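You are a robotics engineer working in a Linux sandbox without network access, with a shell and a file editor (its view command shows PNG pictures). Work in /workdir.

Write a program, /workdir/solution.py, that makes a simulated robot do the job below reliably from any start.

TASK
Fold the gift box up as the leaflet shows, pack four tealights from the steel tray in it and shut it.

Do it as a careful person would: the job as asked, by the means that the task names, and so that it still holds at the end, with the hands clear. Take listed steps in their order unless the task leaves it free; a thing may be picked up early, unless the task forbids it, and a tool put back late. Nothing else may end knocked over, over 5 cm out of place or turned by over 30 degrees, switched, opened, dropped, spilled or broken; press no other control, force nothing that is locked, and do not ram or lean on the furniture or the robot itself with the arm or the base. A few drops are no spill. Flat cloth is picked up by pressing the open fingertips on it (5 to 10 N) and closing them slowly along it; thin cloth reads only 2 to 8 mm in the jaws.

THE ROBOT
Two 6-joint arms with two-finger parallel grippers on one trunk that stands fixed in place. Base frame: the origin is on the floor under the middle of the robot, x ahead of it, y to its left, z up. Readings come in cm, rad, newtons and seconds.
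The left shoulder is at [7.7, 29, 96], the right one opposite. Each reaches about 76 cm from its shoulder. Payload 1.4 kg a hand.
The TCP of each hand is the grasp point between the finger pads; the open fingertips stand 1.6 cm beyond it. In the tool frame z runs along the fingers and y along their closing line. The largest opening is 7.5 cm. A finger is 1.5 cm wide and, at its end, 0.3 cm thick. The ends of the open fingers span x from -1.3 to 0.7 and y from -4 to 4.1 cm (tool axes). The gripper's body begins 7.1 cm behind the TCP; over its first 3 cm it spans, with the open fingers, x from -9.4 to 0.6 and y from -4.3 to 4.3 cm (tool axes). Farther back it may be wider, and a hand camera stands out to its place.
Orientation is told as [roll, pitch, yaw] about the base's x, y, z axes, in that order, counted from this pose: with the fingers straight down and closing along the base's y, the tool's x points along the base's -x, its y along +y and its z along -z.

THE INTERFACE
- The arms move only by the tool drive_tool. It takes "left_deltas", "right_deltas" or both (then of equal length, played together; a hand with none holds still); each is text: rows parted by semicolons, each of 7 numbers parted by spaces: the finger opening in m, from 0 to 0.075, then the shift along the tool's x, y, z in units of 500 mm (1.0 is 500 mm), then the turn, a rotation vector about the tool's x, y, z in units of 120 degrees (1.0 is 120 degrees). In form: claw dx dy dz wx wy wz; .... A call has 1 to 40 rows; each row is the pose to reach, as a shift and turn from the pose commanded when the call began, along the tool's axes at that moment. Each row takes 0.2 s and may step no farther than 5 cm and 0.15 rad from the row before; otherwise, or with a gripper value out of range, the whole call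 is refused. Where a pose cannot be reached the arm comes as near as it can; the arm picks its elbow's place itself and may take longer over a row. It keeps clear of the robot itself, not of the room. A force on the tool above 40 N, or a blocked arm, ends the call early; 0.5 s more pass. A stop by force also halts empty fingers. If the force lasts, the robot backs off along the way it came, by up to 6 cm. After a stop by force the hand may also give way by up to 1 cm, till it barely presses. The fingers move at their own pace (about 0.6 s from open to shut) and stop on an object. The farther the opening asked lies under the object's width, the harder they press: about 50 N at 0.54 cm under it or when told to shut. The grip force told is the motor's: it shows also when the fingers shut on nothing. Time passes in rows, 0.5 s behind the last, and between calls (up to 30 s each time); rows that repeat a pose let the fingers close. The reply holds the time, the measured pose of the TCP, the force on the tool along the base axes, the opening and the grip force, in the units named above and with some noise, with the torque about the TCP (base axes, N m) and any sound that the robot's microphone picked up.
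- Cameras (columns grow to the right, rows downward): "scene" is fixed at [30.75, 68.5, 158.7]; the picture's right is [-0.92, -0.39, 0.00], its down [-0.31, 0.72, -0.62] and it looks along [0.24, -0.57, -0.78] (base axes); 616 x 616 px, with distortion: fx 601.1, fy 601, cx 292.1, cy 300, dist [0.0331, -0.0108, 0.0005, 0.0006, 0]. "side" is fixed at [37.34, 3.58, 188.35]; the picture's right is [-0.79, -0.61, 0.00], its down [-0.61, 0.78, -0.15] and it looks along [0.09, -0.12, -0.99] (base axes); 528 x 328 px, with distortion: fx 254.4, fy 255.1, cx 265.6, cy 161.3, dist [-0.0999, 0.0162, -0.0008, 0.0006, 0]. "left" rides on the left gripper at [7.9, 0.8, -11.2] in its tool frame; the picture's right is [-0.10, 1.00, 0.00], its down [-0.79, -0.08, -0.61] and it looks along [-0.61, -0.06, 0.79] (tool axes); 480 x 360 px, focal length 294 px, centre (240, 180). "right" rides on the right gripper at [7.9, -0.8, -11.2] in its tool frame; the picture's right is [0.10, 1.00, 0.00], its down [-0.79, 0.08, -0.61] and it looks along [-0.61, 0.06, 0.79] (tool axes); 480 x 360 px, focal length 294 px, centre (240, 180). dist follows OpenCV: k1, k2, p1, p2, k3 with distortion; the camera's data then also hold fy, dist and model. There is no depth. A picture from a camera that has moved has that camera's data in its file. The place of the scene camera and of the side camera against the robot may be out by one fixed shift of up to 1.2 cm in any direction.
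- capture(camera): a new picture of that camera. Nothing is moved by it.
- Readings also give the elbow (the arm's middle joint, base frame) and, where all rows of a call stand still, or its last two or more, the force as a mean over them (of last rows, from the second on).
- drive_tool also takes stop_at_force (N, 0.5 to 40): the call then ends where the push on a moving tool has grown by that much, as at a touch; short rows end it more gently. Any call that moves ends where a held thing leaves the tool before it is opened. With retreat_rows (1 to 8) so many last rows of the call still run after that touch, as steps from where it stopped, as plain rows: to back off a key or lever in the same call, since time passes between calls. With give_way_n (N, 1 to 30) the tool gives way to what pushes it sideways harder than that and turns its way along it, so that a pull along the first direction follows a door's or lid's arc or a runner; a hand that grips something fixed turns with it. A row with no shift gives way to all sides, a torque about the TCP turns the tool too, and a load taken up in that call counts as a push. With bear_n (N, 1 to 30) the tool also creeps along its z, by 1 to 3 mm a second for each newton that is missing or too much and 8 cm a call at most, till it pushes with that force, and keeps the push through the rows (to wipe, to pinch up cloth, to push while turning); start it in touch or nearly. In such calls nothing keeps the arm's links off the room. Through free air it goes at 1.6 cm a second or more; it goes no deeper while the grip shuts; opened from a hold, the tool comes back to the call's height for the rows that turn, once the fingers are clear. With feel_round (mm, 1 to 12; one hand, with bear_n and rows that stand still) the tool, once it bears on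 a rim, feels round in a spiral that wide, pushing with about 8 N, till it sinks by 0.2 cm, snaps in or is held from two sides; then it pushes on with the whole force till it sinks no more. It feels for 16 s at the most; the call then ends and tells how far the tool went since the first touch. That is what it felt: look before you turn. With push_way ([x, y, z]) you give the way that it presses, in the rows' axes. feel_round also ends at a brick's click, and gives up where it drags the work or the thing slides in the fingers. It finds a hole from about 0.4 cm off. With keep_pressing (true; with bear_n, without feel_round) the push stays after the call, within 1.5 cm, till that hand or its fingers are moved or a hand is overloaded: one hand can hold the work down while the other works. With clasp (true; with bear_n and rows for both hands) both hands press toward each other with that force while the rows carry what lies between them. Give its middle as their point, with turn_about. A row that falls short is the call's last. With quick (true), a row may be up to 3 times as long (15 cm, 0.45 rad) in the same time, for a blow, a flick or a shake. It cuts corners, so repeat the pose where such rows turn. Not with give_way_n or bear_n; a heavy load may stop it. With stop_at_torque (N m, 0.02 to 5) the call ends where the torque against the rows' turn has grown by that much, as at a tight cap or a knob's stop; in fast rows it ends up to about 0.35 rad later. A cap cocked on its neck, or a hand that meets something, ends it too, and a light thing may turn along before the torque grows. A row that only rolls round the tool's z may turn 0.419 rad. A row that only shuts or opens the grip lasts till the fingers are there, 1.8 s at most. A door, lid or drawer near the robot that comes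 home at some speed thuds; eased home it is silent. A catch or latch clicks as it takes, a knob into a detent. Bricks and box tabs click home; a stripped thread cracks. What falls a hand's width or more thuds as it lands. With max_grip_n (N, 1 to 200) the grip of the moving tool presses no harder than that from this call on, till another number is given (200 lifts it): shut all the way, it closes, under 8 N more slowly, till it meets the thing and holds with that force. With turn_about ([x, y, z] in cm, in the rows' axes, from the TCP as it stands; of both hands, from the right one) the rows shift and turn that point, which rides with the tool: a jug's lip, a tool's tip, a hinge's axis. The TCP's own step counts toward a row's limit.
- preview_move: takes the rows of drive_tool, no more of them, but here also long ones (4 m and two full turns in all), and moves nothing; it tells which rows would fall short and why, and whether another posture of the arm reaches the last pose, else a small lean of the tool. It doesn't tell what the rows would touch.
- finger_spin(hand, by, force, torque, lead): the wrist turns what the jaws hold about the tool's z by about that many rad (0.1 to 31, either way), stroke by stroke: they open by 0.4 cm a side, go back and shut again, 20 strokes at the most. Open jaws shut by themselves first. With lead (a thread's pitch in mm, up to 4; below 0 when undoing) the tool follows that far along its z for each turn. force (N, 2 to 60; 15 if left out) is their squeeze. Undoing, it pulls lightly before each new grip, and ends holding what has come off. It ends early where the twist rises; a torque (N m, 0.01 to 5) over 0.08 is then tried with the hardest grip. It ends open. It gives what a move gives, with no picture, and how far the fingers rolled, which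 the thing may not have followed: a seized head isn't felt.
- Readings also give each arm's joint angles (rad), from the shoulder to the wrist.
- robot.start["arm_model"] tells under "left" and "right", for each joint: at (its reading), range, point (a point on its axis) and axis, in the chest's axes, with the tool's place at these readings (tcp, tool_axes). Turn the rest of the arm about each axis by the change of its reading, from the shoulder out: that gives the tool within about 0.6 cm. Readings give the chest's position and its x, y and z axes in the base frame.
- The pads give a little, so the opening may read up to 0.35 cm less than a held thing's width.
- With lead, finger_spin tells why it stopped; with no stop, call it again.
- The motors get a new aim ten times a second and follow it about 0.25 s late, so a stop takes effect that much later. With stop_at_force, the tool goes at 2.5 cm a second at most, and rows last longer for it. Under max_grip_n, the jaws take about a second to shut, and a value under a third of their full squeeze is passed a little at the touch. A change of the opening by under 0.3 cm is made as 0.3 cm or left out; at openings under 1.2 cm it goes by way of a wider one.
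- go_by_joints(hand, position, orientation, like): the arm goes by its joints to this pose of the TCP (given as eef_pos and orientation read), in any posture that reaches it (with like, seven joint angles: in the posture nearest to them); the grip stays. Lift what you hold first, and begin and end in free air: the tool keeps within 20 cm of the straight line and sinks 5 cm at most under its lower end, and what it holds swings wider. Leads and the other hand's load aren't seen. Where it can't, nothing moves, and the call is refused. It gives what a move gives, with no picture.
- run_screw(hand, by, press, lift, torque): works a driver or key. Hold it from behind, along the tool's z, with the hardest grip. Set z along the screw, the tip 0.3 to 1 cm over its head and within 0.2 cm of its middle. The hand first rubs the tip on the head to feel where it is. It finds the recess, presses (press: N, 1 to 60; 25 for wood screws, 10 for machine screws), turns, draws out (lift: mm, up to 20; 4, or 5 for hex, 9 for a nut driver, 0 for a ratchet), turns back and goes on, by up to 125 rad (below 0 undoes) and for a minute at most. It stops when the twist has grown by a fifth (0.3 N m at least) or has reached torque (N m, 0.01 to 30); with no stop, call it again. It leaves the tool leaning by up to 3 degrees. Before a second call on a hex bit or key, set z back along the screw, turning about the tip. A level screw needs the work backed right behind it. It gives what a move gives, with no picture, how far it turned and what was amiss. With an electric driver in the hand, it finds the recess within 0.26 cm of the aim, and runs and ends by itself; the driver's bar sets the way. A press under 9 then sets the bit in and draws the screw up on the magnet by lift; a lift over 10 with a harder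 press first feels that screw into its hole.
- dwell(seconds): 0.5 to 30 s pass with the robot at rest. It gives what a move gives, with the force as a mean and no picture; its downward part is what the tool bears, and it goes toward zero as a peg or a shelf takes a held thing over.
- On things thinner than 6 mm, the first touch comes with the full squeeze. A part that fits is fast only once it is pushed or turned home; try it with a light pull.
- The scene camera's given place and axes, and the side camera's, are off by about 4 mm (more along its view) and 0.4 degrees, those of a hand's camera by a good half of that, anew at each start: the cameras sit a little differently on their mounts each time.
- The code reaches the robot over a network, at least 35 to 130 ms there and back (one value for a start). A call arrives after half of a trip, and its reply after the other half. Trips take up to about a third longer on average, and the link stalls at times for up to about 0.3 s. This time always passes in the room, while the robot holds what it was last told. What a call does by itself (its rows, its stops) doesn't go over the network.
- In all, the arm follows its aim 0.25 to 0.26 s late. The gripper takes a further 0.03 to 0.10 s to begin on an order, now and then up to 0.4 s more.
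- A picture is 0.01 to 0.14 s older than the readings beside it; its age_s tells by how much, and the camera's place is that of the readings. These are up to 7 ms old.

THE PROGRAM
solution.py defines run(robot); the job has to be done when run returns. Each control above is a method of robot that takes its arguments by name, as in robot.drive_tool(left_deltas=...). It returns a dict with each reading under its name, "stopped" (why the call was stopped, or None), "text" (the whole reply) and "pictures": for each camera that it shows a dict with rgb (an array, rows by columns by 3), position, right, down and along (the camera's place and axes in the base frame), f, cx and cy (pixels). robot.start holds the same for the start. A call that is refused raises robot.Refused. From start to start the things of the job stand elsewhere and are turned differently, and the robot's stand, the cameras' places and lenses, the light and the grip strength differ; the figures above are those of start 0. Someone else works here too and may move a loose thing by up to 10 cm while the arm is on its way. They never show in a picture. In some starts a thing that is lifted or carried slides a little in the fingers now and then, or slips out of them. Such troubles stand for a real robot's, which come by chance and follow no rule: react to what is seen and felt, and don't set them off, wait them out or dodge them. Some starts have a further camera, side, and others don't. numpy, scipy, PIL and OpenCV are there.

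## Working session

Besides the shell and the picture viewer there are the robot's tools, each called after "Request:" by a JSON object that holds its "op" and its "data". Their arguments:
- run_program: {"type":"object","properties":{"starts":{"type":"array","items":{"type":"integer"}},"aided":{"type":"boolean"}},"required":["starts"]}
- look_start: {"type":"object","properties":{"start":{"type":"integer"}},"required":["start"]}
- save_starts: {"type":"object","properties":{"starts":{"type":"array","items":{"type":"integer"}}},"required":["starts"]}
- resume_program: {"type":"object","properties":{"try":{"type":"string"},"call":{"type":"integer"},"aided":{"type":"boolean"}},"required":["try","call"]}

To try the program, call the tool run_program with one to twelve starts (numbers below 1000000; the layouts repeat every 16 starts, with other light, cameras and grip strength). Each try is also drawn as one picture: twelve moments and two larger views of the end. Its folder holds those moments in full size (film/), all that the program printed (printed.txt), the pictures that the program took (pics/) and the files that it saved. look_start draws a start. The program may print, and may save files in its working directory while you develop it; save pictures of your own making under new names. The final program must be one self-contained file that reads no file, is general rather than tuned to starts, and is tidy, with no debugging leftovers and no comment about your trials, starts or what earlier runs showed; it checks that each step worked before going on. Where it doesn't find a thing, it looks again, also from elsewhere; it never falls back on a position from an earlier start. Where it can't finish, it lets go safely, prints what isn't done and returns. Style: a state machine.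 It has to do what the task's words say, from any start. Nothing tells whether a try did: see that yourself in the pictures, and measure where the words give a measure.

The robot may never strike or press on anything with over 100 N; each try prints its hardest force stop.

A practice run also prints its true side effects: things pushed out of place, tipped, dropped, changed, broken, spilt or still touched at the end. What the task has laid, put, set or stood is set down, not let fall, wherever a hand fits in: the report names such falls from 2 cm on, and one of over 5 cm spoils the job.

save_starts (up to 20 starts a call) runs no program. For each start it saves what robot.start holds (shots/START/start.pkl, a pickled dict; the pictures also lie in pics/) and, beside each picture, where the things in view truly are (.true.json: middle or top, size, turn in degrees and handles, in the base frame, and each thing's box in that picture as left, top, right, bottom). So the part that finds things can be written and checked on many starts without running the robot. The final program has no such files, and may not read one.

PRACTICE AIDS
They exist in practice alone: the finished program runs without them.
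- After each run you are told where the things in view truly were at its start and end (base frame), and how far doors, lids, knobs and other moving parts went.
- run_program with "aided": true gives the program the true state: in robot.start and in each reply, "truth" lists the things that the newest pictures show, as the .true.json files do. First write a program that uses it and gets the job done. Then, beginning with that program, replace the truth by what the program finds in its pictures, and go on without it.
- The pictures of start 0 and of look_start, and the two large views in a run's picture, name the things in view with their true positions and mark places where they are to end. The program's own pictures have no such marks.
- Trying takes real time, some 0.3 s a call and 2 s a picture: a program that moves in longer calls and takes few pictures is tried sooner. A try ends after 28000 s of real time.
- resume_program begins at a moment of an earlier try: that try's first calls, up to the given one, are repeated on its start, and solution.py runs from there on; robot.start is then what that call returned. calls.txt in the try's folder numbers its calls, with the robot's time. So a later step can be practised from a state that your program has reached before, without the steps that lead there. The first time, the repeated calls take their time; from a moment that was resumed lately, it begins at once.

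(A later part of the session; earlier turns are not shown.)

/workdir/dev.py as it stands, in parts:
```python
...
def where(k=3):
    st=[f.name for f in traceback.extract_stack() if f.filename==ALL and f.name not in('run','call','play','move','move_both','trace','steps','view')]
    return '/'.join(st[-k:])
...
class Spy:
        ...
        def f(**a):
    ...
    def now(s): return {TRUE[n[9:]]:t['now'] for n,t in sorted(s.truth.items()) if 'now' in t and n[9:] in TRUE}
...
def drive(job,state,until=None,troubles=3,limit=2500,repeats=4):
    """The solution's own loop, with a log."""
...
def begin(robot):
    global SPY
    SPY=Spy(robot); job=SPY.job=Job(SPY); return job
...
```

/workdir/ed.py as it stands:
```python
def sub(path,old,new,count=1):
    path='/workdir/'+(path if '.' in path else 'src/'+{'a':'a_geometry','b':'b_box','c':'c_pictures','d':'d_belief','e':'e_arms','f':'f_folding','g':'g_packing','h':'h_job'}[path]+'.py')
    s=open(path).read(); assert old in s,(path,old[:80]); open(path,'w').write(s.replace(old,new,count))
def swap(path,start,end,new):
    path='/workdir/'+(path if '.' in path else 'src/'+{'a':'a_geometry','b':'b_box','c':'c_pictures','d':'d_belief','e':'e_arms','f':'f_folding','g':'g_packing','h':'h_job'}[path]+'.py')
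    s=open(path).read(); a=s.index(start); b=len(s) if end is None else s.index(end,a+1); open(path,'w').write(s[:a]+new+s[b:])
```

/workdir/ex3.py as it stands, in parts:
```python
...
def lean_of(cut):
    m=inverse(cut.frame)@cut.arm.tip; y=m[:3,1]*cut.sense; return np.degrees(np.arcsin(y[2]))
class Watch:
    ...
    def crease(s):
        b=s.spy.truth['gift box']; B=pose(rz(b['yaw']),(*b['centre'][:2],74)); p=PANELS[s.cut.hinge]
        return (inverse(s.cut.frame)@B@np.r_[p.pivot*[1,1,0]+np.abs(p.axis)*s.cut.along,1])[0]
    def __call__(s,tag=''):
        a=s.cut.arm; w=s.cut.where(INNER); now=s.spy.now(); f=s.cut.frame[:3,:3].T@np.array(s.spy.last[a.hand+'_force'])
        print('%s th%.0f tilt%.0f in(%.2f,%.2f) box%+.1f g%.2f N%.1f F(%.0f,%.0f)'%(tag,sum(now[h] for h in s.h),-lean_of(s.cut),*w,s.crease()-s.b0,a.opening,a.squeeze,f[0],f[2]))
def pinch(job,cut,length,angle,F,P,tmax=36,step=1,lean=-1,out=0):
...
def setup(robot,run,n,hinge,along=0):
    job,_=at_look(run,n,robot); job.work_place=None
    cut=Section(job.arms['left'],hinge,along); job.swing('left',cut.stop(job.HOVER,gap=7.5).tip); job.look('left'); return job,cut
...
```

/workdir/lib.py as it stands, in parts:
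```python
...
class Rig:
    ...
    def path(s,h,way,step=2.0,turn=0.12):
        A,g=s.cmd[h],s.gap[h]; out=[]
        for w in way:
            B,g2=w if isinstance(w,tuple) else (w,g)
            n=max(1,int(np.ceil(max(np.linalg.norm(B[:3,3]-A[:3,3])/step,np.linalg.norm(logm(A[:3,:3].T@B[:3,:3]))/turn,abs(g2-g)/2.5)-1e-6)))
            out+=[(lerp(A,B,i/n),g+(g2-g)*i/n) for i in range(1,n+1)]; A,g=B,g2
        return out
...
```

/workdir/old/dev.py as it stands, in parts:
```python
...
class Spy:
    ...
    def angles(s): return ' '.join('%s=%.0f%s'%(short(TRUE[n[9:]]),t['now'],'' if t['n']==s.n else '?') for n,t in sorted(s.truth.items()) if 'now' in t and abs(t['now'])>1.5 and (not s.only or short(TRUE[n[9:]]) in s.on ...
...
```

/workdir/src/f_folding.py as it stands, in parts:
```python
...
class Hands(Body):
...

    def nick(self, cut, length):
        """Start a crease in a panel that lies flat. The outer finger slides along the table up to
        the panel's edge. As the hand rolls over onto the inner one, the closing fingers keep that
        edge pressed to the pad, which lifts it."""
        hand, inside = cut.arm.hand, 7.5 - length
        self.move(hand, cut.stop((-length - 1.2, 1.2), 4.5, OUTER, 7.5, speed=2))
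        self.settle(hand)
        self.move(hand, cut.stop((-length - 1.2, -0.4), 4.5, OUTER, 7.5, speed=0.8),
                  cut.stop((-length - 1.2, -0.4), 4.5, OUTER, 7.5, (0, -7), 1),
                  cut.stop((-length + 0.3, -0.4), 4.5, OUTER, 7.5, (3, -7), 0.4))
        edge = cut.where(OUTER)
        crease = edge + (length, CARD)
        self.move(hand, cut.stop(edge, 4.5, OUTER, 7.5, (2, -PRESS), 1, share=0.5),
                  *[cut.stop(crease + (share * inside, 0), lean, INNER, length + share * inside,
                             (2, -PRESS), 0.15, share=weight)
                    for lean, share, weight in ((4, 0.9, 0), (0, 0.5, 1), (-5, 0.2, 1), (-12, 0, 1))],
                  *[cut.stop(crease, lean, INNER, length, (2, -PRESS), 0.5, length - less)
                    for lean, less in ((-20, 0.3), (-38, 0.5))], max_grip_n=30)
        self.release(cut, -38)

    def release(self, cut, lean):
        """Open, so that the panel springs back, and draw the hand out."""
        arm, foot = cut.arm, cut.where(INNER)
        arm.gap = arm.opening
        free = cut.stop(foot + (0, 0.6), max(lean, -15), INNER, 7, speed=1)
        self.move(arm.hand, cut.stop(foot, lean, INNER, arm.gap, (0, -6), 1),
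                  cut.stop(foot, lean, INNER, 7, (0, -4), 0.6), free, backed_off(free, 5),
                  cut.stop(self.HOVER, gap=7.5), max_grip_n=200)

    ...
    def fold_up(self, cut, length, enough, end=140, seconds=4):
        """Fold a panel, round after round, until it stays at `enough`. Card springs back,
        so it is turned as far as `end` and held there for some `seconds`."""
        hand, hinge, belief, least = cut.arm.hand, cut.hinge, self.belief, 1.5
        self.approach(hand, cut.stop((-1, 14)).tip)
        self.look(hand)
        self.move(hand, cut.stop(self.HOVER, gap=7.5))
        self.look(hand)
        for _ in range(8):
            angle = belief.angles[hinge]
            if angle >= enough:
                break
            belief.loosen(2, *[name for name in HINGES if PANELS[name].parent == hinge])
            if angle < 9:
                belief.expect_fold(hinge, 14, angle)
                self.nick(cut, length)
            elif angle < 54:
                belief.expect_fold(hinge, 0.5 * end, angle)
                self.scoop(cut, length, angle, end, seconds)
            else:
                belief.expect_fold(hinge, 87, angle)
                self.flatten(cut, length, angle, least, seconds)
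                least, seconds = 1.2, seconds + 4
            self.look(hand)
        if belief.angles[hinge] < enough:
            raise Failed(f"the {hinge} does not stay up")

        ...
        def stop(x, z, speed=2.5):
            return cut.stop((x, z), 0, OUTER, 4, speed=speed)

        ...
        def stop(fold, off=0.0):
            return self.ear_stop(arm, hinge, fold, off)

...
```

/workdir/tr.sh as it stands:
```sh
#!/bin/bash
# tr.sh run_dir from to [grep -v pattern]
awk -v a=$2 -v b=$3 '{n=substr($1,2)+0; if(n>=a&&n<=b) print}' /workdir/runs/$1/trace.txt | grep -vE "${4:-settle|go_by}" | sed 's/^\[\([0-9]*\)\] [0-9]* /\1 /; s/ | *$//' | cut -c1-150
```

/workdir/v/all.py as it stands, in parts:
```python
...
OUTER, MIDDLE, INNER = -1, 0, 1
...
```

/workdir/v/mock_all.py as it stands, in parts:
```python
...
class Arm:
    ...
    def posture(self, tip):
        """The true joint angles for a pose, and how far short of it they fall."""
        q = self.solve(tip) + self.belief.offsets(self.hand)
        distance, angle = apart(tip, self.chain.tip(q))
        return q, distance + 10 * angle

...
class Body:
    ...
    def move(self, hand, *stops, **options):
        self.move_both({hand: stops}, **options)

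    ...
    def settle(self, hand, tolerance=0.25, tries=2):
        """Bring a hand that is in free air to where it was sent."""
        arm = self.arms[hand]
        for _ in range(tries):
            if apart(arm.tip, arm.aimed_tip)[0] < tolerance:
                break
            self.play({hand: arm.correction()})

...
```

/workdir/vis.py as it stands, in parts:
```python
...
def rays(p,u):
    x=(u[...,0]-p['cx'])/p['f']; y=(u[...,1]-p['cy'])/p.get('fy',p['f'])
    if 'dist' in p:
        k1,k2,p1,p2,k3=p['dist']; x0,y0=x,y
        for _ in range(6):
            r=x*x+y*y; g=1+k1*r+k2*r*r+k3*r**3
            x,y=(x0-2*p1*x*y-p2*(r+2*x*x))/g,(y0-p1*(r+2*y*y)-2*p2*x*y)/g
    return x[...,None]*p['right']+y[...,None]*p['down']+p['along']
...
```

Request:
{"op": "run_program", "data": {"starts": [2,5,8,11], "aided": true}}

```text
start 2: the program ran to its end; ended at 292 s after 124 calls; force stops 0; side effects: gift tray was pushed out of place; picture: runs/076_start2/film.png
truly, at the start (base frame, cm): gift box middle [32.5, 18.7, 74.1], turned 6.0 degrees; tealight middle [30.2, -35.4, 75.4], turned 116.0 degrees; gift box inside top [32.5, 18.9, 74.3], turned 6.0 degrees; tealight middle [38.9, -37.6, 75.4], turned 76.0 degrees; tealight middle [40.9, -29.6, 75.4], turned 96.0 degrees; tealight middle [32.2, -27.4, 75.4], turned 136.0 degrees; steel tray middle [35.5, -32.5, 74.6], turned -104.0 degrees; gift box inner wall middle [34.3, 2.3, 74.1], turned to 0.0 degrees (shut 90.0, open 0.0); gift box left front ear middle [23.3, 6.4, 74.1], turned to -0.0 degrees (shut 90.0, open 0.0); gift box wall top middle [34.0, 5.0, 74.1], turned to -0.0 degrees (shut 90.0, open 0.0); gift box front wall middle [33.7, 7.7, 74.1], turned to -0.0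 degrees (shut 90.0, open 0.0); gift box left side middle [22.0, 17.6, 74.1], turned to -0.0 degrees (shut 90.0, open 0.0); gift box right front ear middle [44.3, 8.7, 74.1], turned to -0.0 degrees (shut 90.0, open 0.0); gift box right side middle [43.0, 19.9, 74.1], turned to 0.0 degrees (shut 90.0, open 0.0); leaflet middle [61.3, 8.7, 87.3], turned -106.0 degrees; gift box left back ear middle [20.8, 28.5, 74.1], turned to 0.0 degrees (shut 90.0, open 0.0)
truly, at the end (base frame, cm): gift box middle [32.5, 17.9, 74.2], turned 5.0 degrees; tealight middle [34.0, -42.9, 75.4], turned 128.0 degrees; gift box inside top [32.5, 18.0, 74.3], turned 5.0 degrees; tealight middle [43.0, -43.3, 75.4], turned 88.0 degrees; tealight middle [43.3, -35.1, 75.4], turned 108.0 degrees; tealight middle [37.1, -36.1, 75.4], turned 149.0 degrees; gift box right side middle [43.0, 18.7, 74.2], turned to 0.0 degrees (shut 90.0, open 0.0); gift box right back ear middle [42.1, 29.7, 74.2], turned to 0.1 degrees (shut 90.0, open 0.0); gift box right front ear middle [43.9, 7.5, 74.2], turned to 0.0 degrees (shut 90.0, open 0.0); gift box back wall middle [31.6, 28.9, 74.2], turned to -0.0 degrees (shut 90.0, open 0.0); gift box front wall middle [33.4, 6.8, 74.2], turned to 0.0 degrees (shut 90.0, open 0.0); gift box wall top middle [33.6, 4.1, 74.2], turned to -0.0 degrees (shut 90.0, open 0.0); leaflet middle [61.3, 8.7, 87.3], turned -106.0 degrees; gift box inner wall middle [33.9, 1.4, 74.2], turned to -0.0 degrees (shut 90.0, open 0.0); gift box left side middle [22.0, 17.0, 74.2], turned to 0.0 degrees (shut 90.0, open 0.0); gift box right lid wing middle [40.2, 40.5, 74.2], turned to 0.0 degrees (shut 90.0, open 0.0)
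truly, parts that move: gift box inner wall turns from 90 (shut) to 0 (open) degrees: 0 at the start, 0 to 0 on the way, -0 at the end; gift box left front ear turns from 90 (shut) to 0 (open) degrees: -0 at the start, -0 to 0.2 on the way, 0.2 at the end; gift box wall top turns from 90 (shut) to 0 (open) degrees: -0 at the start, -0 to -0 on the way, -0 at the end; gift box front wall turns from 90 (shut) to 0 (open) degrees: -0 at the start, -0 to 0.2 on the way, 0 at the end; gift box left side turns from 90 (shut) to 0 (open) degrees: -0 at the start, -0 to -0 on the way, 0 at the end; gift box right front ear turns from 90 (shut) to 0 (open) degrees: -0 at the start, -0 to -0 on the way, 0 at the end; gift box right side turns from 90 (shut) to 0 (open) degrees: 0 at the start, 0 to 0.8 on the way, 0 at the end; gift box left back ear turns from 90 (shut) to 0 (open) degrees: 0 at the start, 0 to 0.1 on the way, 0 at the end

start 5: the program ran to its end; ended at 181 s after 87 calls; force stops 1, the hardest at 46 N; side effects: gift tray was pushed out of place; gift is still touched; picture: runs/076_start5/film.png
truly, at the start (base frame, cm): gift box middle [29.9, 38.0, 74.1], turned -162.0 degrees; tealight middle [34.6, -19.3, 75.4], turned 21.0 degrees; gift box inside top [29.9, 37.8, 74.3], turned -162.0 degrees; tealight middle [42.3, -16.4, 75.4], turned 41.0 degrees; tealight middle [39.1, -8.0, 75.4], turned 81.0 degrees; tealight middle [31.4, -10.9, 75.4], turned 61.0 degrees; steel tray middle [36.9, -13.6, 74.6], turned -159.0 degrees; gift box lid flap middle [39.9, 7.9, 74.1], turned to 0.0 degrees (shut 90.0, open 0.0); gift box right lid wing middle [27.8, 14.2, 74.1], turned to 0.0 degrees (shut 90.0, open 0.0); gift box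 right back ear middle [23.4, 24.2, 74.1], turned to 0.0 degrees (shut 90.0, open 0.0); gift box back wall middle [33.4, 27.5, 74.1], turned to -0.0 degrees (shut 90.0, open 0.0); gift box lid middle [36.7, 17.5, 74.1], turned to 0.0 degrees (shut 90.0, open 0.0); gift box right side middle [19.9, 34.7, 74.1], turned to 0.0 degrees (shut 90.0, open 0.0); gift box left lid wing middle [45.9, 20.2, 74.1], turned to 0.0 degrees (shut 90.0, open 0.0); gift box left back ear middle [43.4, 30.9, 74.1], turned to 0.0 degrees (shut 90.0, open 0.0); gift box left side middle [39.9, 41.4, 74.1], turned to 0.0 degrees (shut 90.0, open 0.0)
truly, at the end (base frame, cm): gift box middle [32.8, 39.9, 74.1], turned -164.0 degrees; tealight middle [36.1, -44.6, 75.4], turned -2.0 degrees; gift box inside top [32.8, 39.8, 74.3], turned -164.0 degrees; tealight middle [44.1, -45.0, 75.4], turned 18.0 degrees; tealight middle [44.4, -35.9, 75.4], turned 57.0 degrees; tealight middle [36.3, -35.7, 75.4], turned 39.0 degrees; gift box left side middle [43.0, 42.8, 74.2], turned to 0.2 degrees (shut 90.0, open 0.0); gift box left front ear middle [39.9, 53.6, 74.2], turned to -0.0 degrees (shut 90.0, open 0.0); gift box left back ear middle [45.9, 32.1, 74.2], turned to 0.0 degrees (shut 90.0, open 0.0); gift box front wall middle [29.8, 50.6, 74.2], turned to 0.1 degrees (shut 90.0, open 0.0); gift box back wall middle [35.7, 29.3, 74.1], turned to 0.0 degrees (shut 90.0, open 0.0); gift box wall top middle [29.1, 53.3, 74.2], turned to -0.0 degrees (shut 90.0, open 0.0); gift box inner wall middle [28.4, 55.9, 74.2], turned to -0.0 degrees (shut 90.0, open 0.0); gift box right side middle [22.6, 37.1, 74.2], turned to 0.0 degrees (shut 90.0, open 0.0); gift box right front ear middle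 [19.6, 48.0, 74.2], turned to 0.1 degrees (shut 90.0, open 0.0); gift box right back ear middle [25.6, 26.5, 74.2], turned to 0.0 degrees (shut 90.0, open 0.0)
truly, parts that move: gift box lid flap turns from 90 (shut) to 0 (open) degrees: 0 at the start, 0 to 0 on the way, 0 at the end; gift box right lid wing turns from 90 (shut) to 0 (open) degrees: 0 at the start, 0 to 0 on the way, 0 at the end; gift box right back ear turns from 90 (shut) to 0 (open) degrees: 0 at the start, 0 to 0 on the way, 0 at the end; gift box back wall turns from 90 (shut) to 0 (open) degrees: -0 at the start, -0 to 0.1 on the way, 0 at the end; gift box lid turns from 90 (shut) to 0 (open) degrees: 0 at the start, 0 to 0 on the way, 0 at the end; gift box right side turns from 90 (shut) to 0 (open) degrees: 0 at the start, 0 to 0 on the way, 0 at the end; gift box left lid wing turns from 90 (shut) to 0 (open) degrees: 0 at the start, 0 to 0 on the way, 0 at the end; gift box left back ear turns from 90 (shut) to 0 (open) degrees: 0 at the start, 0 to 0 on the way, 0 at the end

start 8: the program ran to its end; ended at 308 s after 142 calls; force stops 0; side effects: gift tray was pushed out of place; picture: runs/076_start8/film.png
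truly, at the start (base frame, cm): gift box middle [49.7, 36.2, 74.1], turned -156.0 degrees; tealight middle [48.1, -16.2, 75.4], turned 110.0 degrees; gift box inside top [49.8, 36.0, 74.3], turned -156.0 degrees; tealight middle [42.8, -22.4, 75.4], turned 90.0 degrees; tealight middle [49.7, -28.2, 75.4], turned 50.0 degrees; tealight middle [55.0, -22.0, 75.4], turned 70.0 degrees; steel tray middle [48.9, -22.2, 74.6], turned -130.0 degrees; gift box right back ear middle [44.5, 21.8, 74.1], turned to 0.0 degrees (shut 90.0, open 0.0); gift box right lid wing middle [49.7, 12.2, 74.1], turned to 0.0 degrees (shut 90.0, open 0.0); gift box right side middle [40.0, 31.9, 74.1], turned to -0.0 degrees (shut 90.0, open 0.0); gift box back wall middle [54.1, 26.0, 74.1], turned to -0.0 degrees (shut 90.0, open 0.0); gift box lid middle [58.4, 16.3, 74.1], turned to 0.0 degrees (shut 90.0, open 0.0); gift box right front ear middle [35.6, 42.2, 74.1], turned to -0.0 degrees (shut 90.0, open 0.0); gift box lid flap middle [62.4, 7.1, 74.1], turned to 0.0 degrees (shut 90.0, open 0.0)
truly, at the end (base frame, cm): gift box middle [51.2, 35.8, 74.2], turned -156.0 degrees; tealight middle [40.6, -35.1, 75.4], turned 150.0 degrees; gift box inside top [51.3, 35.7, 74.3], turned -156.0 degrees; tealight middle [40.5, -43.3, 75.4], turned 130.0 degrees; tealight middle [49.6, -43.4, 75.4], turned 89.0 degrees; tealight middle [49.6, -35.2, 75.4], turned 109.0 degrees; gift box right side middle [41.6, 31.4, 74.2], turned to 0.0 degrees (shut 90.0, open 0.0); gift box right back ear middle [46.2, 21.4, 74.2], turned to 0.0 degrees (shut 90.0, open 0.0); gift box right front ear middle [36.9, 41.7, 74.2], turned to 0.0 degrees (shut 90.0, open 0.0); gift box front wall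 middle [46.6, 45.9, 74.2], turned to 0.0 degrees (shut 90.0, open 0.0); gift box back wall middle [55.8, 25.7, 74.2], turned to 0.0 degrees (shut 90.0, open 0.0); gift box wall top middle [45.5, 48.4, 74.2], turned to -0.0 degrees (shut 90.0, open 0.0); gift box inner wall middle [44.4, 50.9, 74.2], turned to -0.0 degrees (shut 90.0, open 0.0); gift box left side middle [60.8, 40.2, 74.2], turned to 0.0 degrees (shut 90.0, open 0.0); gift box right lid wing middle [51.6, 11.9, 74.2], turned to 0.0 degrees (shut 90.0, open 0.0); gift box left back ear middle [65.4, 30.2, 74.2], turned to 0.0 degrees (shut 90.0, open 0.0)
truly, parts that move: gift box right back ear turns from 90 (shut) to 0 (open) degrees: 0 at the start, 0 to 0 on the way, 0 at the end; gift box right lid wing turns from 90 (shut) to 0 (open) degrees: 0 at the start, 0 to 0 on the way, 0 at the end; gift box right side turns from 90 (shut) to 0 (open) degrees: -0 at the start, -0 to 0.1 on the way, 0 at the end; gift box back wall turns from 90 (shut) to 0 (open) degrees: -0 at the start, -0 to -0 on the way, 0 at the end; gift box lid turns from 90 (shut) to 0 (open) degrees: 0 at the start, 0 to 0 on the way, -0 at the end; gift box right front ear turns from 90 (shut) to 0 (open) degrees: -0 at the start, -0 to -0 on the way, 0 at the end; gift box lid flap turns from 90 (shut) to 0 (open) degrees: 0 at the start, 0 to 0 on the way, 0 at the end; gift box front wall turns from 90 (shut) to 0 (open) degrees: -0 at the start, -0 to -0 on the way, 0 at the end

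start 11: the program ran to its end; ended at 311 s after 145 calls; force stops 0; side effects: gift tray was pushed out of place; picture: runs/076_start11/film.png
truly, at the start (base frame, cm): gift box middle [43.1, 37.1, 74.1], turned 164.0 degrees; tealight middle [35.3, -7.2, 75.4], turned -141.0 degrees; gift box inside top [43.1, 37.0, 74.3], turned 164.0 degrees; tealight middle [28.9, -12.4, 75.4], turned -121.0 degrees; tealight middle [34.6, -19.4, 75.4], turned -81.0 degrees; tealight middle [41.0, -14.2, 75.4], turned -101.0 degrees; gift box lid middle [37.3, 16.3, 74.1], turned to 0.0 degrees (shut 90.0, open 0.0); gift box right lid wing middle [28.0, 18.6, 74.1], turned to 0.0 degrees (shut 90.0, open 0.0); steel tray middle [35.0, -13.3, 74.6], turned 39.0 degrees; gift box back wall middle [40.1, 26.5, 74.1], turned to -0.0 degrees (shut 90.0, open 0.0); gift box right back ear middle [30.0, 29.4, 74.1], turned to 0.0 degrees (shut 90.0, open 0.0); gift box lid flap middle [34.6, 6.6, 74.1], turned to 0.0 degrees (shut 90.0, open 0.0); gift box left lid wing middle [46.4, 13.4, 74.1], turned to 0.0 degrees (shut 90.0, open 0.0); gift box left back ear middle [50.3, 23.7, 74.1], turned to 0.0 degrees (shut 90.0, open 0.0); gift box right side middle [33.0, 40.0, 74.1], turned to 0.0 degrees (shut 90.0, open 0.0); gift box left side middle [53.3, 34.3, 74.1], turned to 0.0 degrees (shut 90.0, open 0.0)
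truly, at the end (base frame, cm): gift box middle [39.8, 38.6, 74.1], turned 170.0 degrees; tealight middle [43.4, -35.7, 75.4], turned -180.0 degrees; gift box inside top [39.8, 38.4, 74.3], turned 170.0 degrees; tealight middle [35.2, -35.8, 75.4], turned -160.0 degrees; tealight middle [35.2, -44.9, 75.4], turned -120.0 degrees; tealight middle [43.4, -44.8, 75.4], turned -140.0 degrees; gift box right side middle [29.4, 40.5, 74.2], turned to 0.0 degrees (shut 90.0, open 0.0); gift box right front ear middle [31.5, 51.5, 74.2], turned to 0.0 degrees (shut 90.0, open 0.0); gift box front wall middle [41.8, 49.5, 74.2], turned to 0.0 degrees (shut 90.0, open 0.0); gift box wall top middle [42.3, 52.2, 74.2], turned to -0.0 degrees (shut 90.0, open 0.0); gift box right back ear middle [27.4, 29.6, 74.2], turned to 0.0 degrees (shut 90.0, open 0.0); gift box inner wall middle [42.8, 54.8, 74.2], turned to -0.0 degrees (shut 90.0, open 0.0); gift box back wall middle [37.8, 27.7, 74.1], turned to -0.0 degrees (shut 90.0, open 0.0); gift box left side middle [50.2, 36.6, 74.2], turned to 0.0 degrees (shut 90.0, open 0.0); gift box left front ear middle [52.2, 47.7, 74.2], turned to 0.0 degrees (shut 90.0, open 0.0); gift box left back ear middle [48.2, 25.8, 74.2], turned to 0.0 degrees (shut 90.0, open 0.0)
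truly, parts that move: gift box lid turns from 90 (shut) to 0 (open) degrees: 0 at the start, 0 to 0 on the way, 0 at the end; gift box right lid wing turns from 90 (shut) to 0 (open) degrees: 0 at the start, 0 to 0 on the way, 0 at the end; gift box back wall turns from 90 (shut) to 0 (open) degrees: -0 at the start, -0 to -0 on the way, -0 at the end; gift box right back ear turns from 90 (shut) to 0 (open) degrees: 0 at the start, 0 to 0 on the way, 0 at the end; gift box lid flap turns from 90 (shut) to 0 (open) degrees: 0 at the start, 0 to 0 on the way, 0 at the end; gift box left lid wing turns from 90 (shut) to 0 (open) degrees: 0 at the start, 0 to 0 on the way, 0 at the end; gift box left back ear turns from 90 (shut) to 0 (open) degrees: 0 at the start, 0 to 0 on the way, 0 at the end; gift box right side turns from 90 (shut) to 0 (open) degrees: 0 at the start, 0 to 0 on the way, 0 at the end
```

```bash
cd /workdir && python lg.py 076 raise_first
```

```text
##### 076_start2
==raise_first_side 27:
TROUBLE Failed the side+ does not stay up in raise_first_side/raise_side/fold_up
==raise_first_side 78:
TROUBLE Failed the side+ does not stay up in raise_first_side/raise_side/fold_up
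END raise_first_side call 124 t 292 real 451 bk=-0 fr=0 in=-0 be-=0 fe-=0 w-=0 s-=0 lid=0 fl=0 be+=0 fe+=0 w+=0 s+=0 rim=-0 | 32.5 17.9 5
##### 076_start5
==raise_first_side 26: 43 s-=4(1);
TROUBLE Failed the side- does not stay up in raise_first_side/raise_side/fold_up
==raise_first_side 80:
   [87]/nick !! ['stopped in row 36 (left hand): the force on the tool passed its limit at 46 N'];
TROUBLE Stopped
END raise_first_side call 87 t 181 real 289 bk=0 fr=0 in=-0 be-=0 fe-=-0 w-=0 s-=0 lid=0 fl=0 be+=0 fe+=0 w+=0 s+=0 rim=-0 | 32.8 39.9 -164
##### 076_start8
==raise_first_side 27:
TROUBLE Failed the side+ does not stay up in raise_first_side/raise_side/fold_up
==raise_first_side 88:
TROUBLE Failed the side+ does not stay up in raise_first_side/raise_side/fold_up
END raise_first_side call 142 t 308 real 475 bk=0 fr=0 in=-0 be-=0 fe-=0 s-=0 lid=-0 fl=0 be+=0 fe+=0 w+=0 s+=0 rim=-0 | 51.2 35.8 -156
##### 076_start11
==raise_first_side 26:
TROUBLE Failed the side+ does not stay up in raise_first_side/raise_side/fold_up
==raise_first_side 89:
TROUBLE Failed the side+ does not stay up in raise_first_side/raise_side/fold_up
END raise_first_side call 145 t 311 real 485 bk=-0 fr=0 in=-0 be-=0 fe-=0 w-=0 s-=0 lid=0 fl=0 be+=0 fe+=0 w+=0 s+=0 rim=-0 | 39.8 38.6 170
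```

```bash
cd /workdir && ./tr.sh 076_start2 30 48; echo; ./tr.sh 076_start8 30 48; echo; ./tr.sh 076_start5 30 44; echo; ./tr.sh 076_start11 30 44
```

```text
31 raise_side/fold_up l 8.8,0.0,8.6 err -0.3,0.0,0.1 g7.5 N0 F2
33 nick l 10.3,-0.1,1.4 err -0.1,-0.1,-0.1 g7.5 N0 F5
34 nick l 9.7,-0.3,0.2 err 0.8,-0.3,0.3 g7.5 N0 F10 |  | 32.3 18.8 6
35 nick l 8.3,0.1,1.0 err -2.2,0.1,-0.7 g4.4 N0 F36 |  | 32.4 18.8 6
36 nick/release l 9.0,0.0,8.5 err -0.1,0.0,0.0 g7.5 N0 F5 |  | 32.5 18.7 6
38 nick l 10.2,-0.0,1.5 err -0.1,-0.0,0.0 g7.5 N0 F4
39 nick l 9.7,-0.3,0.1 err 0.8,-0.3,0.2 g7.5 N0 F11 |  | 32.1 18.7 6
40 nick l 8.2,0.1,1.0 err -2.3,0.1,-0.7 g4.2 N0 F35 |  | 32.3 18.7 6
41 nick/release l 9.7,-0.2,8.6 err 0.5,-0.2,0.1 g7.3 N0 F5 |  | 32.4 18.7 6
43 nick l 10.2,-0.1,1.6 err -0.1,-0.1,0.1 g7.3 N0 F5
44 nick l 9.7,-0.3,0.1 err 0.8,-0.3,0.2 g7.3 N0 F11 |  | 32.2 18.7 6
45 nick l 8.3,0.2,1.0 err -2.1,0.2,-0.6 g4.2 N0 F36 |  | 32.3 18.7 6
46 nick/release l 8.9,0.0,8.6 err -0.3,0.0,0.1 g7.5 N0 F5 |  | 32.5 18.6 6
48 nick l 10.1,-0.0,1.4 err -0.3,-0.0,-0.1 g7.5 N0 F5

31 raise_side/fold_up l 9.5,-0.1,8.7 err 0.3,-0.1,0.2 g7.5 N0 F1
33 nick l 11.4,-0.3,1.2 err 1.0,-0.3,-0.3 g7.5 N0 F3
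36 nick l 10.1,-0.4,0.0 err 1.2,-0.4,0.1 g7.5 N0 F14 |  | 50.1 36.2 -157
37 nick l 9.1,-0.3,1.4 err -1.9,-0.3,-0.2 g4.2 N0 F17 |  | 50.0 36.2 -157
38 nick/release l 10.1,-0.0,8.6 err 1.0,-0.0,0.1 g7.2 N0 F3 |  | 49.8 36.1 -156
40 nick l 11.3,-0.2,1.4 err 0.9,-0.2,-0.1 g7.2 N0 F2
42 nick l 10.0,-0.3,0.0 err 1.1,-0.3,0.1 g7.5 N0 F15 |  | 50.3 36.2 -157
43 nick l 9.2,-0.3,1.2 err -1.7,-0.3,-0.3 g4.2 N0 F14 |  | 50.2 36.1 -157
44 nick/release l 9.2,0.0,8.6 err 0.0,0.0,0.1 g7.5 N0 F5 |  | 50.1 36.1 -157
46 nick l 11.2,-0.1,1.3 err 0.8,-0.1,-0.2 g7.5 N0 F2

30 raise_side/fold_up l -8.8,0.2,8.5 err 0.4,0.2,-0.0 g7.5 N0 F3
32 nick l -10.2,-0.0,1.5 err 0.2,-0.0,-0.0 g7.5 N0 F5
33 nick l -9.7,0.2,-0.2 err -0.8,0.2,-0.1 g7.5 N0 F9 |  | 29.7 37.9 -161
34 nick l -7.8,-0.5,0.1 err 2.7,-0.5,-1.2 g4.2 N0 F37
35 nick/release l -10.5,0.1,8.6 err -1.4,0.1,0.1 g7.3 N0 F4 |  | 30.6 38.3 -161
37 nick l -10.1,0.1,1.5 err 0.3,0.1,-0.0 g7.3 N0 F5
40 nick l -9.4,0.0,-0.2 err -0.5,0.0,-0.1 g7.3 N2 F9 |  | 30.5 38.3 -161
41 nick l -8.0,-0.6,0.3 err 2.2,-0.6,-1.1 g4.3 N0 F28 |  | 30.1 38.1 -161
42 nick/release l -9.1,0.1,8.5 err 0.1,0.1,0.0 g7.5 N0 F4 |  | 30.8 38.5 -161
44 nick l -10.3,0.0,1.5 err 0.1,0.0,-0.0 g7.5 N0 F4

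30 raise_side/fold_up l 9.5,0.3,8.5 err 0.3,0.3,-0.0 g7.5 N0 F3
32 nick l 10.8,0.4,1.4 err 0.4,0.4,-0.1 g7.5 N0 F2
35 nick l 10.2,0.5,-0.1 err 1.3,0.5,0.0 g7.5 N1 F13 |  | 43.3 37.1 164
36 nick l 9.3,0.3,1.3 err -1.8,0.3,-0.3 g4.2 N0 F20 |  | 43.0 37.3 164
37 nick/release l 9.5,0.0,8.8 err 0.3,0.0,0.3 g7.5 N0 F4 |  | 42.8 37.3 165
39 nick l 10.9,0.6,1.6 err 0.5,0.6,0.1 g7.5 N0 F2
42 nick l 10.0,0.3,-0.0 err 1.1,0.3,0.1 g7.5 N0 F12 |  | 43.1 37.1 164
43 nick l 9.3,0.2,1.3 err -1.6,0.2,-0.2 g4.4 N0 F21 |  | 42.9 37.3 165
44 nick/release l 9.1,-0.0,8.7 err -0.0,-0.0,0.2 g7.5 N0 F4 |  | 42.8 37.3 165
```

```bash
cd /workdir && python - <<'EOF'
from ed import *
sub('ex3.py',"""print('%s th%.0f tilt%.0f in(%.2f,%.2f) box%+.1f g%.2f N%.1f F(%.0f,%.0f)'%(tag,sum(now[h] for h in s.h),-lean_of(s.cut),*w,s.crease()-s.b0,a.opening,a.squeeze,f[0],f[2]))""",
"""print('%s th%.0f lean%.1f in(%.2f,%.2f) out(%.2f,%.2f) box%+.1f g%.2f N%.1f F(%.0f,%.0f)'%(tag,sum(now[h] for h in s.h),lean_of(s.cut),*w,*s.cut.where(OUTER),s.crease()-s.b0,a.opening,a.squeeze,f[0],f[2]))""")
EOF
cat >> ex3.py <<'EOF'
def nick(job,cut,length,L1=9,L2=4,P=19,over=1.0,lift=True):
    hand=cut.arm.hand; W=Watch(job,cut); arm=cut.arm
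    job.move(hand,cut.stop((-length-1.0,1.2),L1,OUTER,7.5,speed=2)); job.settle(hand)
    job.move(hand,cut.stop((-length-1.0,-0.4),L1,OUTER,7.5,speed=0.8),cut.stop((-length-1.0,-0.4),L1,OUTER,7.5,(0,-6),1)); W('down')
    job.move(hand,cut.stop((-length+over,-0.4),L1,OUTER,7.5,(3,-6),0.4)); W('slid')
    edge=cut.where(OUTER)
    job.move(hand,cut.stop(edge,L2,OUTER,7.5,(1,-P),0.5,share=0.3)); W('rolled')
    for g in np.linspace(7.5,length,5)[1:]:
        job.move(hand,*[cut.stop(edge,L2,OUTER,7.5,(1,-P),0.5,g,share=0)]*3,max_grip_n=30); W('g%.1f'%g)
    foot=cut.where(INNER)
    if lift:
        for lean,less in ((0,0.3),(-6,0.3),(-12,0.6),(-24,0.6),(-38,0.6)):
            job.move(hand,cut.stop(foot,lean,INNER,length,(0,-P),0.5,length-less)); W('lean%d'%lean)
    job.release(cut,-38 if lift else 0); W('rest')
EOF
cat > solution.py <<'EOF'
import sys; sys.path.insert(0,'/workdir')
from ex3 import *
def run(robot):
    job,cut=setup(robot,'076_start8',32,'side+')
    nick(job,cut,WALL)
EOF
```

```text
(no output)
```

Request:
{"op": "resume_program", "data": {"try": "076_start8", "call": 31, "aided": true}}

```text
start 8: the program ran to its end; ended at 56 s after 17 calls; force stops 0; side effects: gift tray was pushed out of place; picture: runs/077_start8/film.png
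truly, at the start (base frame, cm): gift box middle [49.7, 36.2, 74.1], turned -156.0 degrees; tealight middle [48.1, -16.2, 75.4], turned 110.0 degrees; gift box inside top [49.8, 36.0, 74.3], turned -156.0 degrees; tealight middle [42.8, -22.4, 75.4], turned 90.0 degrees; tealight middle [49.7, -28.2, 75.4], turned 50.0 degrees; tealight middle [55.0, -22.0, 75.4], turned 70.0 degrees; steel tray middle [48.9, -22.2, 74.6], turned -130.0 degrees; gift box right back ear middle [44.5, 21.8, 74.1], turned to 0.0 degrees (shut 90.0, open 0.0); gift box right lid wing middle [49.7, 12.2, 74.1], turned to 0.0 degrees (shut 90.0, open 0.0); gift box right side middle [40.0, 31.9, 74.1], turned to -0.0 degrees (shut 90.0, open 0.0); gift box back wall middle [54.1, 26.0, 74.1], turned to -0.0 degrees (shut 90.0, open 0.0); gift box lid middle [58.4, 16.3, 74.1], turned to 0.0 degrees (shut 90.0, open 0.0); gift box right front ear middle [35.6, 42.2, 74.1], turned to -0.0 degrees (shut 90.0, open 0.0); gift box lid flap middle [62.4, 7.1, 74.1], turned to 0.0 degrees (shut 90.0, open 0.0)
truly, at the end (base frame, cm): gift box middle [49.1, 36.1, 74.2], turned -156.0 degrees; tealight middle [40.6, -35.1, 75.4], turned 150.0 degrees; gift box inside top [49.2, 35.9, 74.3], turned -156.0 degrees; tealight middle [40.5, -43.3, 75.4], turned 130.0 degrees; tealight middle [49.6, -43.4, 75.4], turned 89.0 degrees; tealight middle [49.6, -35.2, 75.4], turned 109.0 degrees; gift box right side middle [39.5, 31.8, 74.6], turned to 10.8 degrees (shut 90.0, open 0.0); gift box right front ear middle [34.9, 42.0, 74.6], turned to 0.0 degrees (shut 90.0, open 0.0); gift box right back ear middle [44.0, 21.7, 74.6], turned to 0.1 degrees (shut 90.0, open 0.0); gift box front wall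 middle [44.6, 46.2, 74.2], turned to 0.0 degrees (shut 90.0, open 0.0); gift box back wall middle [53.6, 25.9, 74.2], turned to -0.0 degrees (shut 90.0, open 0.0); gift box wall top middle [43.5, 48.7, 74.2], turned to -0.0 degrees (shut 90.0, open 0.0); gift box inner wall middle [42.4, 51.1, 74.2], turned to -0.0 degrees (shut 90.0, open 0.0); gift box left side middle [58.7, 40.4, 74.2], turned to -0.0 degrees (shut 90.0, open 0.0); gift box right lid wing middle [49.3, 12.1, 74.2], turned to 0.0 degrees (shut 90.0, open 0.0); gift box left back ear middle [63.2, 30.3, 74.2], turned to 0.0 degrees (shut 90.0, open 0.0)
truly, parts that move: gift box right back ear turns from 90 (shut) to 0 (open) degrees: 0 at the start, 0 to 0.1 on the way, 0.1 at the end; gift box right lid wing turns from 90 (shut) to 0 (open) degrees: 0 at the start, 0 to 0 on the way, 0 at the end; gift box right side turns from 90 (shut) to 0 (open) degrees: -0 at the start, -0 to 34.7 on the way, 10.8 at the end; gift box back wall turns from 90 (shut) to 0 (open) degrees: -0 at the start, -0 to 0.1 on the way, -0 at the end; gift box lid turns from 90 (shut) to 0 (open) degrees: 0 at the start, 0 to 0 on the way, 0 at the end; gift box right front ear turns from 90 (shut) to 0 (open) degrees: -0 at the start, -0 to -0 on the way, 0 at the end; gift box lid flap turns from 90 (shut) to 0 (open) degrees: 0 at the start, 0 to 0 on the way, 0 at the end; gift box front wall turns from 90 (shut) to 0 (open) degrees: -0 at the start, -0 to -0 on the way, 0 at the end
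```

```bash
cd /workdir && cat runs/077_start8/log.txt | cut -c1-160
```

```text
[33] look le 143/110 x1 box 0.7 -0.2 -0 z0.2 |
down th0 lean8.8 in(1.66,1.08) out(-5.75,-0.06) box+0.0 g7.50 N0.1 F(1,7)
slid th0 lean5.5 in(1.93,0.61) out(-5.54,-0.10) box+0.0 g7.50 N0.5 F(-9,12)
rolled th0 lean3.4 in(1.73,0.33) out(-5.74,-0.11) box+0.0 g7.48 N0.1 F(-1,19)
g6.8 th0 lean2.7 in(1.24,0.25) out(-5.73,-0.09) box+0.0 g6.98 N0.0 F(-0,18)
g6.1 th0 lean2.3 in(0.62,0.12) out(-5.60,-0.13) box-0.1 g6.22 N2.7 F(-1,19)
g5.5 th0 lean2.6 in(0.38,0.15) out(-5.18,-0.10) box-0.2 g5.56 N3.7 F(0,19)
g4.8 th0 lean2.7 in(0.07,0.11) out(-4.87,-0.13) box-0.2 g4.94 N8.9 F(-3,18)
lean0 th3 lean-0.5 in(-0.24,0.13) out(-4.82,0.17) box+0.0 g4.58 N8.5 F(-5,23)
lean-6 th9 lean-6.5 in(-0.22,0.14) out(-4.76,0.66) box+0.0 g4.56 N7.3 F(-4,22)
lean-12 th15 lean-12.5 in(-0.22,0.22) out(-4.58,1.18) box+0.0 g4.46 N17.2 F(-5,22)
lean-24 th27 lean-24.2 in(-0.15,0.38) out(-4.13,2.17) box+0.0 g4.36 N11.0 F(-3,20)
lean-38 th35 lean-31.9 in(-0.08,0.46) out(-3.78,2.77) box+0.0 g4.36 N11.0 F(-0,14)
rest th11 lean-1.8 in(2.11,8.45) out(-5.39,8.69) box-0.6 g7.50 N0.0 F(4,-0)
```

```bash
cd /workdir && python - <<'EOF'
from ed import *
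swap('f','    def nick(','    def release(','''    def nick(self, cut, length):
        """Start a crease in a panel that lies flat. With one finger on the card and one on the table,
        the hand closes on the panel's edge; then it tilts, and the outer pad lifts that edge."""
        arm, outside = cut.arm, -length - 0.55
        self.move(arm.hand, cut.stop((outside, 1), 3.2, OUTER, 7.5, speed=2))
        self.settle(arm.hand, 0.15, 3)
        self.move(arm.hand, cut.stop((outside, -0.3), 3.2, OUTER, 7.5, speed=0.8))
        foot = cut.where(OUTER)[0], -0.3
        self.move(arm.hand, cut.stop(foot, 3.2, OUTER, 7.5, (0, -PRESS), 1, share=0))
        for opening in (length, length - 0.9):
            self.move(arm.hand, *[cut.stop(foot, 3.2, OUTER, 7.5, (0, -PRESS), 1, opening, 0)] * 6, max_grip_n=10)
            if arm.squeeze > 6:
                break
        foot, gap = cut.where(INNER), arm.opening

        def tilted(tilt):
            return cut.stop(foot, -tilt, INNER, gap - 0.012 * tilt, (0, -PRESS), 0.5, min(gap - 0.4, length - 0.7))

        most = next(tilt for tilt in range(48, 30, -4) if tilt == 32 or arm.posture(tilted(tilt + 3).tip)[1] < 0.1)
        self.move(arm.hand, *[tilted(tilt) for tilt in (-2, 2, 8, 20, most)])
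        self.release(cut, -most)

''')
sub('f','for _ in range(8):\n            angle = belief.angles[hinge]','for _ in range(6):\n            angle = belief.angles[hinge]')
EOF
cat > solution.py <<'EOF'
import sys; sys.path.insert(0,'/workdir')
import dev
def run(robot):
    job=dev.begin(robot); dev.drive(job,job.find_things,until='fold_front_ears',troubles=1)
EOF
```

```text
(no output)
```

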